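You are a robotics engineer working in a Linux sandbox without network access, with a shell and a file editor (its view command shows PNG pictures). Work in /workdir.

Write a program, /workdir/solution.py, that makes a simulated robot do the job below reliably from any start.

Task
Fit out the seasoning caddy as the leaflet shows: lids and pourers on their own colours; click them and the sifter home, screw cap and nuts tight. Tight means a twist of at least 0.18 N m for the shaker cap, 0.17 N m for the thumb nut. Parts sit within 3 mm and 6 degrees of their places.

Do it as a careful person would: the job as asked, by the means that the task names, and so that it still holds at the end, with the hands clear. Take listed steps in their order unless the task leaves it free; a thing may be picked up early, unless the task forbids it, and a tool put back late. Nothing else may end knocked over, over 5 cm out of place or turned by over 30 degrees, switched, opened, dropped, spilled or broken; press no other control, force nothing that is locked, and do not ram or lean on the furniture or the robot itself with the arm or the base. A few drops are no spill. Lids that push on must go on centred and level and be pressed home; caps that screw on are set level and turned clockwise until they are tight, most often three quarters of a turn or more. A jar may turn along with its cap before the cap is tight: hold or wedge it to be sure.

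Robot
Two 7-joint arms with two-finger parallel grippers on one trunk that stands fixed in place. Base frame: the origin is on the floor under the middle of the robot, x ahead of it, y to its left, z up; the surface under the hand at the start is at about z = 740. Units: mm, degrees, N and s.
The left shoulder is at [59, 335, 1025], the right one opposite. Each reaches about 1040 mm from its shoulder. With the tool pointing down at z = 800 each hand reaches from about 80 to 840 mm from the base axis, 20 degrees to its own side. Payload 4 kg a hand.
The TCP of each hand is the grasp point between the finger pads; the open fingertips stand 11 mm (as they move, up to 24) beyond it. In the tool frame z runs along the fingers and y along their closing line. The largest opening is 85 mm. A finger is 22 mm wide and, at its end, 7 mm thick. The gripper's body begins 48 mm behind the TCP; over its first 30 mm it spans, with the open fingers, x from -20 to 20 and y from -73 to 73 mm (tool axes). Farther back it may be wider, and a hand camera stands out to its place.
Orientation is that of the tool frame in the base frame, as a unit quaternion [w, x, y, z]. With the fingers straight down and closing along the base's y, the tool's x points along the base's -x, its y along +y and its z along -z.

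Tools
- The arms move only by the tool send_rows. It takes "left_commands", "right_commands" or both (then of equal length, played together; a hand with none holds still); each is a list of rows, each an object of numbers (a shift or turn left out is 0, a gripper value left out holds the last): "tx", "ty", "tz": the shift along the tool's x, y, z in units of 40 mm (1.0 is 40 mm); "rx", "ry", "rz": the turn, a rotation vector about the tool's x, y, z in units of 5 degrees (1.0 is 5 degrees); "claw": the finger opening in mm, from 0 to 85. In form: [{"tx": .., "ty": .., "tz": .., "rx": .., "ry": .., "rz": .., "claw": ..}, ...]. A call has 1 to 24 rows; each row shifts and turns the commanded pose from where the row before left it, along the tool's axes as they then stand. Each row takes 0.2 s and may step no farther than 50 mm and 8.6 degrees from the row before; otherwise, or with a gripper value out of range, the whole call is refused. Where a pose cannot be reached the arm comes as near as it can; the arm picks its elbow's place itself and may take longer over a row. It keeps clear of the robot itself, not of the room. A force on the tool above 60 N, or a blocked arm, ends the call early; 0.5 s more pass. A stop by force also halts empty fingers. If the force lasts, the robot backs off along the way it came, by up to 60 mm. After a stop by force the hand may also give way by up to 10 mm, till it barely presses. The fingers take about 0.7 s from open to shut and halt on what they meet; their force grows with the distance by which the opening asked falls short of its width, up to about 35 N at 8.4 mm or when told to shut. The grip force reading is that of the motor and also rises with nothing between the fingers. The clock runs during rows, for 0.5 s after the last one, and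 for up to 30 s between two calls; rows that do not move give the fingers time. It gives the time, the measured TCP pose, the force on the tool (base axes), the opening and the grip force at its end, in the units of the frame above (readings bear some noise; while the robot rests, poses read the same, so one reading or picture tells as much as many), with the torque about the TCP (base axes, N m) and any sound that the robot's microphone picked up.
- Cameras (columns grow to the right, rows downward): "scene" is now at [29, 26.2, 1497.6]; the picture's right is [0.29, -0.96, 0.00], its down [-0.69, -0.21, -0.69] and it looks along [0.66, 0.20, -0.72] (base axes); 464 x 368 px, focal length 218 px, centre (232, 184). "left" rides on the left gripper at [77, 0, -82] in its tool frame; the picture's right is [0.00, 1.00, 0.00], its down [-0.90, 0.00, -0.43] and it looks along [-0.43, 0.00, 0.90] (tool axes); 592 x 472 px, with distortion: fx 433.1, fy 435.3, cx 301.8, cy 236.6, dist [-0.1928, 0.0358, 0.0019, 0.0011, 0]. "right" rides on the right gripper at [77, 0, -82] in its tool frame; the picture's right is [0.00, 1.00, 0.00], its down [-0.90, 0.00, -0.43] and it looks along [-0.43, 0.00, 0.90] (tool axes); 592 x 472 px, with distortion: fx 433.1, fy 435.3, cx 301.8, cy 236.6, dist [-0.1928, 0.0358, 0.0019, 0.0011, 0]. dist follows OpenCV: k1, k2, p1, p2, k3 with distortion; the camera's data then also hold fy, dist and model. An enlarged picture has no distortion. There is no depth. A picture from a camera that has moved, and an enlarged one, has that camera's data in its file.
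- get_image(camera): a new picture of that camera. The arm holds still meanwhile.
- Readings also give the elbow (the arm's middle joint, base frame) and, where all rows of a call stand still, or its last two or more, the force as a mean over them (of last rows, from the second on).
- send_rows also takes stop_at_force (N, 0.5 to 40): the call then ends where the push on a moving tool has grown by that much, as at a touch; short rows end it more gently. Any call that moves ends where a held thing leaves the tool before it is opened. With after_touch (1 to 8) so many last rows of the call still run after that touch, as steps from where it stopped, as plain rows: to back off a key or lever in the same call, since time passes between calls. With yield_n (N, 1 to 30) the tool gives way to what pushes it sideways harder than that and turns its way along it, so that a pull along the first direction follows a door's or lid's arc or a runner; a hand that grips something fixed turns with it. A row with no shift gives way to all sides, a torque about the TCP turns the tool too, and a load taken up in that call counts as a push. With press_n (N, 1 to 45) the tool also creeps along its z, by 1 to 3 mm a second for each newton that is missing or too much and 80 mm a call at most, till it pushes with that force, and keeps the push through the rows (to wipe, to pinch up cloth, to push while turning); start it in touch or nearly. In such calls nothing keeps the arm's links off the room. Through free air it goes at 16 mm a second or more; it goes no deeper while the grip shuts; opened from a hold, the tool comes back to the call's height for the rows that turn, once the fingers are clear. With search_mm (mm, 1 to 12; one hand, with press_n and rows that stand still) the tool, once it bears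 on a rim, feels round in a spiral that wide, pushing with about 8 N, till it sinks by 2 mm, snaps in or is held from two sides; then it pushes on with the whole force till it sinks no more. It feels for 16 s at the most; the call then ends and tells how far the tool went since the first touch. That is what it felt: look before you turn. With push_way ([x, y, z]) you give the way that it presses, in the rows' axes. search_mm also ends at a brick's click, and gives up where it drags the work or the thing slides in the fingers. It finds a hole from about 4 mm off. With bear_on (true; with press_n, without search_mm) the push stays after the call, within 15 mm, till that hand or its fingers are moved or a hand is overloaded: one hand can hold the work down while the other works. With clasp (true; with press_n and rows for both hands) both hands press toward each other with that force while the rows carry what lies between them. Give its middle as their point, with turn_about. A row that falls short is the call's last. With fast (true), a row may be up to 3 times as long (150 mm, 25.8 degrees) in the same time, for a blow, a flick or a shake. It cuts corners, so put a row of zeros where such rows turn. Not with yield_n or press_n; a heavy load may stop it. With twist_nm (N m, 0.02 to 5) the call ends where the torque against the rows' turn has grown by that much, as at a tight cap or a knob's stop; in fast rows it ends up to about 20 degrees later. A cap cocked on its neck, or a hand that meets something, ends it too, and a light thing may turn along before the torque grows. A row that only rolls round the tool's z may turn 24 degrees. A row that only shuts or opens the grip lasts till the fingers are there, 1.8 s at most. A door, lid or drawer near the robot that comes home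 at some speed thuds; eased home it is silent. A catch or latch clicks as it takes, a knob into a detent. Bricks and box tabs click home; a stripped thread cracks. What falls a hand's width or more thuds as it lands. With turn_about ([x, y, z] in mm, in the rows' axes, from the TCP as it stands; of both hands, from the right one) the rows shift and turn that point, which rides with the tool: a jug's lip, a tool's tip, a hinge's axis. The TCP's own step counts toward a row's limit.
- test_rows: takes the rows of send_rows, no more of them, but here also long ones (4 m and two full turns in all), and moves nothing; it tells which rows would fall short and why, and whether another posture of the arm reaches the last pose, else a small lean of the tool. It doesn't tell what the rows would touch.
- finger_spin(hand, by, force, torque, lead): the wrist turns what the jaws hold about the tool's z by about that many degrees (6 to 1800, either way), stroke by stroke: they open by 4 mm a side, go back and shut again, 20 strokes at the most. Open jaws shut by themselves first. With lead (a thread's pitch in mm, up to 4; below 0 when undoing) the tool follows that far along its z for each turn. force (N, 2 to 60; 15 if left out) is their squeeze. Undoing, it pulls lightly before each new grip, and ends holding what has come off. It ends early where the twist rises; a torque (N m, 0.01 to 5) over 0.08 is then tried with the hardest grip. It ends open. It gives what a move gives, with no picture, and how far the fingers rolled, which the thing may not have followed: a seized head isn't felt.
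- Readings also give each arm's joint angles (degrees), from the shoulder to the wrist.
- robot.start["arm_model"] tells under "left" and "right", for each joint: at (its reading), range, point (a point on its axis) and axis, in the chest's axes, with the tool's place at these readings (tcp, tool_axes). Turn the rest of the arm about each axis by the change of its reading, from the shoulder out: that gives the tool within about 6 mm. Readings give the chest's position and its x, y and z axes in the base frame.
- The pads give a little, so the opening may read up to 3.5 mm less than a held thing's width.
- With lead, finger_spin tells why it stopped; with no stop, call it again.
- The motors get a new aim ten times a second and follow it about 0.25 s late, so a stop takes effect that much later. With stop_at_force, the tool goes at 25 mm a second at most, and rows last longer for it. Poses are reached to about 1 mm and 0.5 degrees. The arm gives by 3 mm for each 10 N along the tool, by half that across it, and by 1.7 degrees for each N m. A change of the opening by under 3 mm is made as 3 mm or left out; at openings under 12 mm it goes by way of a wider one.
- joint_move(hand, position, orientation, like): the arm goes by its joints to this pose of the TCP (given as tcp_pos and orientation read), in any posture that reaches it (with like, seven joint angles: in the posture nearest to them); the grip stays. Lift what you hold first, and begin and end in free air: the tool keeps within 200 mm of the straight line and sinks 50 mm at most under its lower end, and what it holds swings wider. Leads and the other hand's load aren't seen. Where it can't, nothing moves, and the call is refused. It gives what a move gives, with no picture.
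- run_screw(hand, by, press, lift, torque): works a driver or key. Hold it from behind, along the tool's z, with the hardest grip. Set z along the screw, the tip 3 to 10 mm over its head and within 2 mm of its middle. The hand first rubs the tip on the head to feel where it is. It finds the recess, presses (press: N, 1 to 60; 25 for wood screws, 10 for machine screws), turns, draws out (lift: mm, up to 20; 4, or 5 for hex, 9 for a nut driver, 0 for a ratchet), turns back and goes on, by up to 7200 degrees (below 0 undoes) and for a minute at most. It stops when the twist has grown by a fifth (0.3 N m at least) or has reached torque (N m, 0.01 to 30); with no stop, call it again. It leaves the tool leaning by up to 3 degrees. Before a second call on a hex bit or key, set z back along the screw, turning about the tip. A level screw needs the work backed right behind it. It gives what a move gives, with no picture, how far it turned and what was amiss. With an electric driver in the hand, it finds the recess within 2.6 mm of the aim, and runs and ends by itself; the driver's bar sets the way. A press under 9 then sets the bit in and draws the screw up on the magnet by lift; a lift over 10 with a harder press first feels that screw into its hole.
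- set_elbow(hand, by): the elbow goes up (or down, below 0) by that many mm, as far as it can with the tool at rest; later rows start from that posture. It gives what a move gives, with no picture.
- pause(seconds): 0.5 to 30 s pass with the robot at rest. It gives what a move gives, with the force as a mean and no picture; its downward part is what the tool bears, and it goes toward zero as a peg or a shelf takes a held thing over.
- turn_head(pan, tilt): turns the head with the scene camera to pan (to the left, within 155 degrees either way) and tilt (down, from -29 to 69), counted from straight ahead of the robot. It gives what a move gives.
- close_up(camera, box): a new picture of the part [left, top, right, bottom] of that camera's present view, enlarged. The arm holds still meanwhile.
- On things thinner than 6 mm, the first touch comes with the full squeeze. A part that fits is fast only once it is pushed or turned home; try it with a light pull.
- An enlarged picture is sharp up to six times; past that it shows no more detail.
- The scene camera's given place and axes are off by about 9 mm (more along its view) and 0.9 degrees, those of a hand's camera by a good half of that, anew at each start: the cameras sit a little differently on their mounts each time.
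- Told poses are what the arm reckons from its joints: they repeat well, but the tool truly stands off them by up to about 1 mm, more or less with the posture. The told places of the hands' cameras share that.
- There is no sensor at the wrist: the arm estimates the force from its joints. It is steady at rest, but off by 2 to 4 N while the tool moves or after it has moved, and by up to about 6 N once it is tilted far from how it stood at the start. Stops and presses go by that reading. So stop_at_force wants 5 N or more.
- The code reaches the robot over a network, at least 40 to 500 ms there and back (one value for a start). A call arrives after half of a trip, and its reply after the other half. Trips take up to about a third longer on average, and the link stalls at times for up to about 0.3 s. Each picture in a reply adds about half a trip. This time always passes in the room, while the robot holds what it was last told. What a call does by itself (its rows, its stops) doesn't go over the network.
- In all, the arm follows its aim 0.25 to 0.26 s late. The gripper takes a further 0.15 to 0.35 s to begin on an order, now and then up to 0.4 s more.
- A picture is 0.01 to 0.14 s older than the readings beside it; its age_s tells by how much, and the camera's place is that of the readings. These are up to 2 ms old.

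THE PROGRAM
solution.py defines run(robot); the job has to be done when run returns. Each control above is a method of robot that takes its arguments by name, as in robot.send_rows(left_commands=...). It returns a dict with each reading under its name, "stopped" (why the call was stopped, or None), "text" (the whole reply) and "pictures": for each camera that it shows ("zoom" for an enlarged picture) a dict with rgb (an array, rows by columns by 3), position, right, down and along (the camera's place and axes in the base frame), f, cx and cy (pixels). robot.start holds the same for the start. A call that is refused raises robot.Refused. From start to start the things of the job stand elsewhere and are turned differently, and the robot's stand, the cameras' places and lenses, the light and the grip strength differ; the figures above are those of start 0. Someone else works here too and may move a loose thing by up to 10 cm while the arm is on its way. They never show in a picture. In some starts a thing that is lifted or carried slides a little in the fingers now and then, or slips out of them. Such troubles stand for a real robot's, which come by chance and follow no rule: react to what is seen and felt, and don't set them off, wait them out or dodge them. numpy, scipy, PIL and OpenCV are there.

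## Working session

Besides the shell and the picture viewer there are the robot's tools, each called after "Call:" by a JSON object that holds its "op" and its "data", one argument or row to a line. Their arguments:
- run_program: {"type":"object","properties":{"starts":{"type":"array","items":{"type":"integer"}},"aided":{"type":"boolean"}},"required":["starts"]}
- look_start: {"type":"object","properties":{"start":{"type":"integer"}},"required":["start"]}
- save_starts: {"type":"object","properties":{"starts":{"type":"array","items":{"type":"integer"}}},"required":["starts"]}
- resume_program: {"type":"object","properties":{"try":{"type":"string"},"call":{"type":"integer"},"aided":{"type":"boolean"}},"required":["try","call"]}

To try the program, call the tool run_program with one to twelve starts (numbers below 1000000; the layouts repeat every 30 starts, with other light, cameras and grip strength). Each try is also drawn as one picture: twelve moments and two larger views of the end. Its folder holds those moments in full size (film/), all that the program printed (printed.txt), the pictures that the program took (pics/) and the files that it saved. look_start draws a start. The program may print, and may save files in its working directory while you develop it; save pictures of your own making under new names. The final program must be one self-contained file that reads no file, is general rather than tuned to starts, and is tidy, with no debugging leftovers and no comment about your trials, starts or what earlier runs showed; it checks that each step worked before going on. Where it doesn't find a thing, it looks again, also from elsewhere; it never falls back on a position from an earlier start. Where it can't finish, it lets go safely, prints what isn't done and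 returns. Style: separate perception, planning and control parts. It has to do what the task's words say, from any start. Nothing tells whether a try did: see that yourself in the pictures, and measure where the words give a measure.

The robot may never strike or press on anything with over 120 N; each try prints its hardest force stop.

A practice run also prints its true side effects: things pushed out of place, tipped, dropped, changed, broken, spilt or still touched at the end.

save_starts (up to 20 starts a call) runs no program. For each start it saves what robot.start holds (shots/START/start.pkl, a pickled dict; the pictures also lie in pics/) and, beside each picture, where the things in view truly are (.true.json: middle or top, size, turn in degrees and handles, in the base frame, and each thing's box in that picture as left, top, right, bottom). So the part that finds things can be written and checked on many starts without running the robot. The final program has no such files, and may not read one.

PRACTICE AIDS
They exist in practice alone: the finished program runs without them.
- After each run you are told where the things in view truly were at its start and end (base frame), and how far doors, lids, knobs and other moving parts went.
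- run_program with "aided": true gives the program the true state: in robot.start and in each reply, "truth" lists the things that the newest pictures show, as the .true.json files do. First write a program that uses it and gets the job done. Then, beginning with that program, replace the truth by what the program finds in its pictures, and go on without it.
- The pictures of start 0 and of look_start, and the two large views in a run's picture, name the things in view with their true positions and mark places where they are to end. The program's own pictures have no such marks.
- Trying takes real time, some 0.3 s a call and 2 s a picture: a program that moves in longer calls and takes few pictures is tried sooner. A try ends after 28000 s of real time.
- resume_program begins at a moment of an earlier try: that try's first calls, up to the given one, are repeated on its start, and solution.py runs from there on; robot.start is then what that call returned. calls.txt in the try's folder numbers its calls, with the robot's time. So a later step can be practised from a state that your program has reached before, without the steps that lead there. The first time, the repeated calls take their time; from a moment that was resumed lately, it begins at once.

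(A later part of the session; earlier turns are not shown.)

```bash
cd /workdir && for s in 12 16; do echo "== $s"; grep -v posture runs/038_start$s/log.txt | tail -42 | head -34 | sed 's/^\[\([0-9]*\) p\([0-9]*\) [0-9]*s\]/\1 p\2/; s/  */ /g' | cut -c1-170; done; echo; grep -A12 "p50 " runs/038_start3/log.txt | tail -22 | cut -c1-330
```

```text
== 12
204 p39 divider (0.68, [0.5, 0.3, 0.6], -0.2)
215 p39 TRIAL short sway [-0. 0. 0.] ok [ 0.7 0.7 -0. ] [-0.1 0.7 0. ] [ 0.4 -0. 0.5]
220 p40 refresh tray [-1.7 -0.23 0. ] -0.24 0.81
222 p40 miss [ 0.33 0.16 -0.34] [-0.14 -0.24 0.01]
224 p41 side view [-0.89 -0.49 -0.76] 0.75
224 p41 divider (0.68, [0.4, 0.1, 0.3], -0.2)
229 p41 TRIAL short plain [-0.18 -1. -0.4 ] FAIL3 [ 0.1 0.4 -0.1] [-0.5 0.3 0.1] [-0.3 0.8 4.3]
234 p42 refresh tray [-3.47 0.79 0. ] 0.75 0.79
236 p42 miss [0.19 0.53 0.28] [ 0.21 -0.01 0.29]
238 p43 side view [-0.65 -0.21 -0.67] 0.75
238 p43 divider (0.69, [-0.7, 0.2, -0.1], 1.7)
248 p43 TRIAL short sway [-0.18 -1. -0.4 ] FAIL3 [ 0.2 -0.2 -0.6] [0.3 0.1 0.1] [-0.3 -0.5 3.4]
253 p44 refresh tray [-3.64 1.12 0. ] 0.69 0.79
255 p44 miss [-0.13 -0.21 -0.56] [ 0.07 -0.04 -0.05]
257 p45 side view [-0.66 -0.21 -0.75] 0.75
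257 p45 divider (0.69, [-1.6, 0.4, -0.8], 3.7)
262 p45 TRIAL short plain [-0.95 1.5 0.6 ] FAIL3 [ 0.1 -0.2 -0.7] [ 0.2 -0.3 -0.1] [-0.8 0.3 4.4]
267 p46 refresh tray [-1.24 -0.66 0. ] 0.29 0.81
269 p46 miss [ 0.11 -0.02 -0.29] [ 0.1 -0.13 0.13]
271 p47 side view [-0.67 1.16 -1.01] 0.74
271 p47 divider (0.68, [-1.2, 1.0, -1.1], 1.9)
282 p47 TRIAL short sway [-0.95 1.5 0.6 ] ok [ 0.1 0.2 -0.5] [-0.5 0.6 -0.3] [ 0. -0.2 -0.3]
287 p48 refresh tray [-0.13 -0.79 0. ] 0.19 0.80
289 p48 miss [-0.01 0.55 -0.39] [0.16 0.05 0.18]
291 p49 side view [-0.59 -0.3 -0.54] 0.75
291 p49 divider (0.68, [0.4, 0.0, 0.8], 0.1) (0.44, [0.5, -0.2, -5.0], -0.4) (0.23, [1.1, 0.0, -18.9], -0.7)
292 p49 slide to [-2.5 0. 46. ] [-2.48 -0.38 45.91] [-0.9 1.9 0.6]
296 p49 slide to [-2.5 0. 27. ] [-2.57 -0.6 27.02] [-1.2 1.8 -0.9]
297 p49 slide to [ 1.8 0. 27. ] [ 1.36 0.13 27.12] [ 0.1 1.6 -0.8]
300 p49 slide to [ 2.3 0. 22. ] [ 1.86 -0.36 25.29] [-2.7 0.9 7.4]
300 p49 Traceback (most recent call last):
 File "solution.py", line 2345, in run
 job = Job(robot); job.survey(); checkpoint(job, job.long); EXPERIMENT(job, robot)
 ~~~~~~~~~~^^^^^^^^^^^^
== 16
102 p24 miss [-0.77 -0.16 -0.76] [-0.41 0.21 -0.02]
104 p25 side view [-1.08 1.5 1.73] 0.76
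104 p25 divider (0.68, [0.0, 0.7, 0.4], 0.0)
113 p25 TRIAL long sway [ 0.01 -1. 0.4 ] ok [ 0.2 -0.3 0.5] [-0.4 0.4 0.2] [ 0.7 -0.2 0.1]
118 p26 refresh tray [-0.04 1.9 0. ] 0.57 0.84
120 p26 miss [-0.3 -0.65 -0.35] [-0.1 -0.12 -0.34]
122 p27 side view [-1.67 2.01 0.99] 0.74
122 p27 divider (0.63, [-0.3, 0.4, -0.4], -0.1)
127 p27 <send_rows> stopped in row 12 (left hand): the force on the tool changed by as much as was asked; the commanded pose now lies on the row's line, as far along as t
128 p27 TRIAL long plain [-0.66 -1.5 -0.6 ] FAIL4 [-0.1 0.4 -0.4] [-0.5 -0. 0.2] [-0.3 -0.4 2.2]
133 p28 refresh tray [-0.21 4.41 0. ] 0.05 0.83
135 p28 miss [-0.34 0.89 -0.88] [-0.01 -0.1 -0.14]
137 p28 miss [-0.56 0.61 -0.08] [-0.01 -0.1 -0.06]
139 p28 miss [ 0. -0.31 0.52] [-0.09 -0.02 -0.06]
141 p29 side view [-1.18 1.14 1.14] 0.74
141 p29 divider (0.39, [-2.8, 0.2, -2.4], 5.2)
149 p29 <send_rows> stopped in row 13 (left hand): the force on the tool changed by as much as was asked; the commanded pose now lies on the row's line, as far along as t
150 p29 TRIAL long sway [-0.66 -1.5 -0.6 ] FAIL4 [-0. 0.5 -0.3] [-0.2 -0.2 0.2] [0.1 0.4 0.7]
155 p30 refresh tray [-0. 4.43 0. ] -0.03 0.86
157 p30 miss [ 0.31 0.07 -0.44] [ 0.1 -0.06 -0.25]
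159 p31 side view [-1.44 1.35 0.98] 0.75
159 p31 divider (0.37, [-1.8, -0.1, -0.5], 4.2) (0.29, [-0.6, -0.3, -5.7], 1.3) (0.26, [2.0, -1.1, -10.1], -0.6)
160 p31 slide to [-2.5 0. 46. ] [-2.95 -0.63 45.94] [-0.4 2.1 2.9]
163 p31 slide to [-2.5 0. 27. ] [-3.12 0.17 26.94] [-2.8 2. 1. ]
164 p31 slide to [ 1.8 0. 27. ] [ 1.06 -0.55 26.84] [-5.7 1.7 0.1]
166 p31 slide to [ 2.3 0. 22. ] [ 2.02 -1. 21.97] [-1. 2.2 1.9]
167 p31 slide to [1.9 0. 3. ] [ 1.11 -1.05 3.99] [-1.4 1.4 4.2]
168 p31 slide to [ 1.9 0. -0.5] [ 1.17 -1.22 1.99] [-2.6 1.1 5.9]
169 p32 side view [-1.13 1.43 1.16] 0.70
169 p32 divider (0.61, [-0.6, -0.7, 6.8], 2.8) (0.61, [-0.9, -0.4, 7.3], 2.9) (0.6, [-1.3, -0.1, 7.9], 3.1)
169 p32 Traceback (most recent call last):
 File "solution.py", line 2345, in run
 job = Job(robot); job.survey(); checkpoint(job, job.long); EXPERIMENT(job, robot)
 ~~~~~~~~~~^^^^^^^^^^^^

[304 p50 729s]   posture right -34 [  85   54   45  130 -174   63  142] -19 -63
[304 p50 729s] side view [-1.6   0.5  -0.32] 0.72
[304 p50 729s] divider (0.61, [0.3, -0.1, 0.5], -0.0) (0.66, [0.8, 0.9, 1.6], -0.1) (0.32, [-0.0, 0.2, 11.2], 0.9)
[312 p51 743s]   posture left -1 [ 11  16   0 113  -2  26   3] 15 26
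[312 p51 743s] refresh tray [-1.12  0.16  0.  ] 0.89 0.76
[313 p51 747s]   <send_rows> None | left hand out of reach, approached as far as the arm can: row 14 (row 14: joint 4 at its end (1 is at the shoulder); short by 7.0 mm and 2.0 degrees)
[313 p51 747s] UNFOLD [-28.2  77.  -32.8   2.5  -8.4 113.3  89.1]
[314 p51 751s]   <send_rows> None | left hand out of reach, approached as far as the arm can: row 2 (row 2: joint 4, 6 at its end (1 is at the shoulder); short by 20.0 mm and 0.0 degrees)
[316 p51 761s]   <send_rows> None | left hand out of reach, approached as far as the arm can: row 16 (row 16: joint 6 at its end (1 is at the shoulder); short by 7.0 mm and 3.0 degrees)
[316 p51 761s] UNFOLD [-33.1  69.9  -8.1   8.9 -23.9 116.5  75.6]
[317 p51 762s]   <send_rows> None | left hand out of reach, approached as far as the arm can: row 1 (row 1: joint 6 at its end (1 is at the shoulder); short by 14.0 mm and 0.0 degrees)
[318 p51 767s] Traceback (most recent call last):
  File "solution.py", line 2345, in run
    job = Job(robot); job.survey(); checkpoint(job, job.long); EXPERIMENT(job, robot)
                                                               ~~~~~~~~~~^^^^^^^^^^^^
```

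```bash
cd /workdir && cat src/b_models.py
```

```text
# ====================================================================== models of the parts
# A model gives its visible edges (contour), tells which sight lines it cuts (hides), and holds
# points of its surface (cloud) and of the piece that has its colour (patch). Its lumps are
# sets of points whose convex hulls together make up that piece.

class Lathe:
    """A round part, given by its (radius, height) profile from the foot outward, up and back in."""

    def __init__(self, profile):
        self.profile = np.array(profile, float)
        step = unit(np.diff(self.profile, axis=0))
        normal = np.stack([step[:, 1], -step[:, 0]], 1)
        self.outward = unit(np.vstack([normal[:1], normal[:-1] + normal[1:], normal[-1:]]))
        self.radius, self.height = self.profile.max(0)
        rings = np.vstack([self.profile, *(line(a, b, 5) for a, b in zip(self.profile, self.profile[1:]))])
        self.cloud = np.vstack([circle(int(r * 1.5) + 1) * r + Z * z for r, z in rings])
        self.patch = self.cloud
        self.lumps = [np.vstack([circle(14) * r + Z * z for r, z in ends])
                      for ends in zip(self.profile, self.profile[1:]) if ends[1][1] - ends[0][1] > 2.2]

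    def contour(self, eye):
        around = circle(int(np.clip(self.radius * 3, 24, 64)), heading(eye))
        points, tangents, probes = [], [], []
        for (r, z), (dr, dz) in zip(self.profile[1:-1], self.outward[1:-1]):
            points.append(around * r + Z * z)
            tangents.append(np.cross(Z, around))
            probes.append(points[-1] + 0.3 * (around * dr + Z * dz))
        for (r0, z0), (r1, z1) in zip(self.profile, self.profile[1:]):
            if z1 - z0 < 3:
                continue
            cosine = (r0 + (r1 - r0) / (z1 - z0) * (eye[2] - z0)) / (np.hypot(*eye[:2]) + 1e-9)
            for side in (1, -1) if abs(cosine) < 1 else ():
                out = circle(1, heading(eye) + side * np.degrees(np.arccos(cosine)))[0]
                points.append(line(out * r0 + Z * z0, out * r1 + Z * z1, 3))
                tangents.append(np.tile(unit(points[-1][1] - points[-1][0]), (len(points[-1]), 1)))
                probes.append(points[-1] + 0.3 * out)
        seen = ~self.hides(np.vstack(probes), eye, 0)
        return np.vstack(points)[seen], np.vstack(tangents)[seen]

    def hides(self, points, eye, margin):
        profile = self.profile + self.outward * margin
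        (r0, z0), (dr, dz) = profile[:-1].T, np.diff(profile, axis=0).T
        ray = eye - points
        rise = np.where(np.abs(ray[:, 2:]) < 1e-3, 1e-3, ray[:, 2:])
        t0, dt = (z0 - points[:, 2:]) / rise, dz / rise
        start = points[:, None, :2] + t0[..., None] * ray[:, None, :2]
        drift = dt[..., None] * ray[:, None, :2]
        a = (drift ** 2).sum(-1) - dr ** 2 + 1e-9
        b = (start * drift).sum(-1) - r0 * dr
        root = b * b - a * ((start ** 2).sum(-1) - r0 ** 2)
        cut = False
        for sign in (1, -1):
            u = (sign * np.sqrt(np.abs(root)) - b) / a
            t = t0 + u * dt
            cut = cut | ((root > 0) & (u >= 0) & (u <= 1) & (t > 0) & (t < 1))
        return cut.any(1)


class Solid:
    """A part made of boxes and posed round pieces.

    An edge is (from, to, normal of one face, normal of the other, radius of its rounding).
    """

    def __init__(self, boxes, edges=(), rounds=(), patch=None, lumps=None, spacing=4.0):
        self.boxes, self.rounds = np.array(boxes), rounds
        rows = [np.hstack([p, unit(np.subtract(b, a)), n1, n2, bevel])
                for a, b, n1, n2, bevel in edges for p in line(a, b, spacing)]
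        self.edges = np.array(rows).reshape(-1, 13)
        self.cloud = np.vstack([box_points(b, max(spacing, 4)) for b in boxes] + [apply(at, r.cloud) for r, at in rounds])
        self.patch = self.cloud if patch is None else patch
        self.lumps = lumps or [corners_of([b]) for b in boxes]

    def contour(self, eye):
        points, tangents, n1, n2, bevel = np.split(self.edges, [3, 6, 9, 12], axis=1)
        centre = points - bevel * (n1 + n2)
        a1, a2 = (((eye - centre) * n).sum(1, keepdims=True) for n in (n1, n2))
        points = centre + bevel * unit(np.where((a1 > 0) & (a2 > 0), n1 + n2, np.abs(a2) * n1 + np.abs(a1) * n2))
        facing = ((a1 > 0) | (a2 > 0))[:, 0]
        points, tangents = [points[facing]], [tangents[facing]]
        for piece, at in self.rounds:
            p, t = piece.contour(apply(inverse(at), eye))
            points.append(apply(at, p))
            tangents.append(t @ at[:3, :3].T)
        points, tangents = np.vstack(points), np.vstack(tangents)
        seen = ~self.hides(points, eye, -0.5)
        return points[seen], tangents[seen]

    def hides(self, points, eye, margin):
        cut = cut_by_boxes(self.boxes, points, eye, margin)
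        for piece, at in self.rounds if margin > 0 else ():
            back = inverse(at)
            cut |= piece.hides(apply(back, points), apply(back, eye), margin)
        return cut


class Assembly:
    """Models that are joined, each with its pose."""

    def __init__(self, pieces):
        self.pieces = pieces

    def contour(self, eye):
        edges = []
        for model, at in self.pieces:
            points, tangents = model.contour(apply(inverse(at), eye))
            points, seen = apply(at, points), np.ones(len(points), bool)
            for other, back in [(other, inverse(pose)) for other, pose in self.pieces if pose is not at]:
                seen &= ~other.hides(apply(back, points), apply(back, eye), 0.8)
            edges.append(np.hstack([points, tangents @ at[:3, :3].T])[seen])
        return np.hsplit(np.vstack(edges), 2)


SIDES = list(itertools.product((1, -1), repeat=2))
FLOOR, WALL = 6.0, 34.0                    # heights in the tray
CELL_X, CELL_Y, STUD_X = 72.0, 36.5, 150.0
DIVIDER_HEIGHT, RACK_FLOOR, GRIP_HEIGHT = 42.0, 6.0, 112.0


def tray_model():
    """x runs along the tray; the brass plate, which marks the front, lies toward -y."""
    boxes, edges = [box((-113, 113), (-78, 78), (0, FLOOR))], []
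    for s in (1, -1):
        boxes += [box((-113, 113), (70 * s, 78 * s), (0, WALL)), box((105 * s, 113 * s), (-78, 78), (0, WALL)),
                  box((113 * s, 166 * s), (-16, 16), (21, WALL))]
        edges += [((166 * s, -14, WALL), (166 * s, 14, WALL), Z, X * s, 1.2),
                  ((166 * s, -14, 21), (166 * s, 14, 21), -Z, X * s, 1.2)]
    for s, t in SIDES:
        edges += [((35 * t * (s < 0), 78 * s, WALL), (113 * t, 78 * s, WALL), Z, Y * s, 0.8),
                  ((45 * t, 70 * s, WALL), (105 * t, 70 * s, WALL), Z, -Y * s, 0.8),
                  ((113 * s, 16 * t, WALL), (113 * s, 78 * t, WALL), Z, X * s, 0.8),
                  ((105 * s, 10 * t, WALL), (105 * s, 70 * t, WALL), Z, -X * s, 0.8),
                  ((113 * s, 16 * t, WALL), (164 * s, 16 * t, WALL), Z, Y * t, 1.2),
                  ((113 * s, 16 * t, 21), (164 * s, 16 * t, 21), -Z, Y * t, 1.2),
                  ((113 * s, 78 * t, 2), (113 * s, 78 * t, 32), X * s, Y * t, 0.8),
                  ((35 * t, 78 * s, 0), (113 * t, 78 * s, 0), -Z, Y * s, 0.8),
                  ((113 * s, 16 * t, 0), (113 * s, 78 * t, 0), -Z, X * s, 0.8)]
    stud = Lathe([(0, WALL), (3, WALL), (3, 47), (2.2, 48), (0, 48)])
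    return Solid(boxes, edges, [(stud, frame(X * STUD_X * s)) for s in (1, -1)],
                 patch=box_points(box((-113, 113), (-78, 78), (0, WALL))))


def divider_model(length, slots, slots_up):
    half, top = length / 2, DIVIDER_HEIGHT
    ends = [-half, *(x + 3.5 * s for x in slots for s in (-1, 1)), half]
    boxes = [box((-half, half), (-3, 3), (0, top / 2) if slots_up else (top / 2, top))]
    edges = []
    for a, b in zip(ends[::2], ends[1::2]):
        boxes.append(box((a, b), (-3, 3), (0, top)))
        for s in (1, -1):
            edges += [((a + 2, 3 * s, top), (b - 2, 3 * s, top), Z, Y * s, 0.4),
                      ((a + 2, 3 * s, 0), (b - 2, 3 * s, 0), -Z, Y * s, 0.4)]
    for x, way in zip(ends, itertools.cycle((-1, 1))):
        low, high = (1, top - 1) if abs(x) == half else (top / 2, top - 3) if slots_up else (1, top / 2)
        edges += [((x, 3 * s, low), (x, 3 * s, high), X * way, Y * s, 0.4) for s in (1, -1)]
        if abs(x) == half or slots_up:
            edges += [((x, -2, top), (x, 2, top), Z, X * way, 0.4)] * 4
    return Solid(boxes, edges, patch=box_points(box((-half, half), (-3, 3), (top - 1, top))), spacing=3.0)


def handle_model():
    grip = Lathe([(0, -45), (10, -45), (11, -44), (11, 44), (10, 45), (0, 45)])
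    grip_at = frame(Z * GRIP_HEIGHT, rotation(Y * 90))
    hole = Lathe([(0, 2.9), (3.8, 3), (0, 3.1)])
    boxes, edges = [], []
    for s in (1, -1):
        boxes += [box((108.5 * s, 163 * s), (-14, 14), (0, 3)), box((102.5 * s, 120.5 * s), (-1.5, 1.5), (3, 108)),
                  box((45 * s, 108 * s), (-1.5, 1.5), (103, 121))]
        edges += [((163 * s, -14, 3), (163 * s, 14, 3), Z, X * s, 0), ((163 * s, -14, 0), (163 * s, 14, 0), -Z, X * s, 0),
                  ((108.5 * s, -14, 3), (108.5 * s, 14, 3), Z, -X * s, 0)]
    for s, t in SIDES:
        y = 1.5 * t
        edges += [((108.5 * s, 14 * t, 3), (163 * s, 14 * t, 3), Z, Y * t, 0),
                  ((108.5 * s, 14 * t, 0), (163 * s, 14 * t, 0), -Z, Y * t, 0),
                  ((102.5 * s, y, 5), (102.5 * s, y, 90), -X * s, Y * t, 0),
                  ((120.5 * s, y, 5), (120.5 * s, y, 90), X * s, Y * t, 0),
                  ((50 * s, y, 121), (93 * s, y, 121), Z, Y * t, 0), ((50 * s, y, 103), (93 * s, y, 103), -Z, Y * t, 0)]
    rounds = [(grip, grip_at)] + [(hole, frame(X * STUD_X * s)) for s in (1, -1)]
    return Solid(boxes, edges, rounds, patch=apply(grip_at, grip.cloud), lumps=[apply(grip_at, grip.lumps[0])])


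def gripper_model(opening):
    """The hand as boxes in its tool frame: body, wrist and camera first, then the fingers."""
    tip, half = fingertip(opening), opening / 2
    boxes = [box((-20, 20), (-45, 45), (-85, -48)), box((-40, 40), (-40, 40), (-150, -85)),
             box((-47, 47), (-47, 47), (-330, -150)), box((40, 102), (-25, 25), (-110, -65))]
    for s in (1, -1):
        boxes += [box((-11, 11), (half * s, (half + 9) * s), (tip - 14, tip)),
                  box((-11, 11), (half * s, (half + 15) * s), (tip - 38, tip - 14)),
                  box((-14, 14), (half * s, (half + 24) * s), (tip - 46, tip - 38)),
                  box((-20, 20), (max(half - 8, 0) * s, max(half + 32, 45) * s), (-80, tip - 46))]
    return np.array(boxes)


def bounds(model):
    return np.array([model.cloud.min(0), model.cloud.max(0)])


def fingertip(opening):
    """How far the fingertips stand beyond the TCP."""
    return float(np.sqrt(57.5 ** 2 - (opening / 2 - 5.7) ** 2) - 33)


TRAY, HANDLE = tray_model(), handle_model()
RACK = Solid([box((45 * s, 59 * s), (-61, 61), (0, 22)) for s in (1, -1)] + [box((-45, 45), (15, 27), (0, 7))])
LEAFLET = Solid([box((85, 95), (-100, 330), (0, 250))], spacing=10.0)   # room to leave it, seen from the handle
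LONG_DIVIDER, SHORT_DIVIDER = divider_model(209, (-36, 36), True), divider_model(139, (0,), False)
POT = Lathe([(0, 0), (26.6, 0), (28, 2), (28, 64), (26, 64), (25, 62.8), (25, 4), (0, 4)])
CRUET = Lathe([(0, 0), (25.5, 0), (27, 2), (27, 62), (23.4, 71.5), (12, 80), (12, 90), (9.3, 90), (8.2, 88.8),
               (8.2, 60), (0, 60)])
SHAKER = Lathe([(0, 0), (25.5, 0), (27, 2), (27, 65), (25.5, 67), (21.5, 67), (21.5, 80), (19.6, 80), (18.8, 78.8),
                (18.8, 4), (0, 4)])
POURER = Lathe([(0, 0), (6.4, 0), (8, 1.6), (8, 8), (12.7, 8), (12.7, 19), (11.5, 20.3), (5, 20.3), (3, 30), (0, 30)])
LID = Lathe([(0, 0), (22.5, 0), (24.7, 3), (24.7, 6.7), (28, 6.7), (28, 9), (26, 11), (7, 11), (7, 15.3), (9, 15.3),
             (9, 24), (7.5, 25.5), (0, 25.5)])
SIFTER = Lathe([(0, 0), (16.3, 0), (18.6, 2.4), (18.6, 7), (21.5, 7), (21.5, 10.5), (20.5, 11.3), (0, 11.3)])
CAP = Lathe([(0, 19), (22.5, 19), (22.5, 0), (25.7, 0), (25.7, 20.4), (24.6, 21.6), (0, 21.6)])
NUT = Lathe([(0, 12), (3.4, 12), (3.4, 0), (12.2, 0), (12.2, 14.7), (11, 16), (0, 16)])


class Thing:
    """One part on the table: its model, its colour and its last known pose."""

    def __init__(self, name, model, colour):
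        self.name, self.model, self.colour, self.pose = name, model, colour, None
        self.base = TABLE + (RACK_FLOOR if colour == 'bamboo' else 0)      # the height that it stands at
        self.is_lost = False
        self.carrier, self.riders = None, []                               # what it is fitted to, and the reverse

    @property
    def position(self):
        return self.pose[:3, 3]

    @property
    def middle(self):
        return apply(self.pose, bounds(self.model).mean(0))

    @property
    def is_upright(self):
        return self.pose[2, 2] > 0.9999

    def joined(self):
        """The riders that can't shift on this thing."""
        return [rider for rider in self.riders if self.model is not TRAY or rider.colour == 'bamboo']

    def move_to(self, pose):
        for rider in self.riders:
            rider.move_to(pose @ inverse(self.pose) @ rider.pose)
        self.pose = pose

    def mount_on(self, carrier):
        self.carrier = carrier
        carrier.riders.append(self)

    def unmount(self):
        if self.carrier:
            self.carrier.riders.remove(self)
        self.carrier = None
```

```bash
cd /workdir && cat dev/show.py | head -30; python3 - <<'E'
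import cv2,numpy as np
a=cv2.imread('runs/038_start12/v/048.png'); b=cv2.imread('runs/038_start12/v/049.png'); c=cv2.imread('runs/038_start12/v/003.png'); d=cv2.imread('runs/038_start12/v/005.png')
cv2.imwrite('tmp/a.png',np.vstack([np.hstack([a,b]),np.hstack([c,d])]))
E
```

```text
exec(open('/workdir/dev/lib.py').read())
# show.py run [raw] [cols=3] [scale=1] n...
run=sys.argv[1]; o=dict(a.split('=') for a in sys.argv[2:] if '=' in a); ims=[]
for n in [int(a) for a in sys.argv[2:] if a.isdigit()]:
    v=rec(run,n); im=v.rgb[...,::-1].copy(); ts=[t for t in v.things if t.pose is not None]
    if 'raw' not in sys.argv:
        for t in ts:
            P,_=visible_contour(v,t.model,t.pose,[x for x in ts if x is not t])
            for u in v.project(P): cv2.circle(im,tuple(np.round(u*16).astype(int)),8,(255,255,0) if v.load is None or t is not v.things[v.load] else (255,0,255),-1,cv2.LINE_AA,4)
    cv2.putText(im,str(n),(4,20),0,0.7,(0,0,255),2); ims.append(im)
sheet(ims,'/workdir/tmp/a.png',int(o.get('cols',3)),float(o.get('scale',1)))
```

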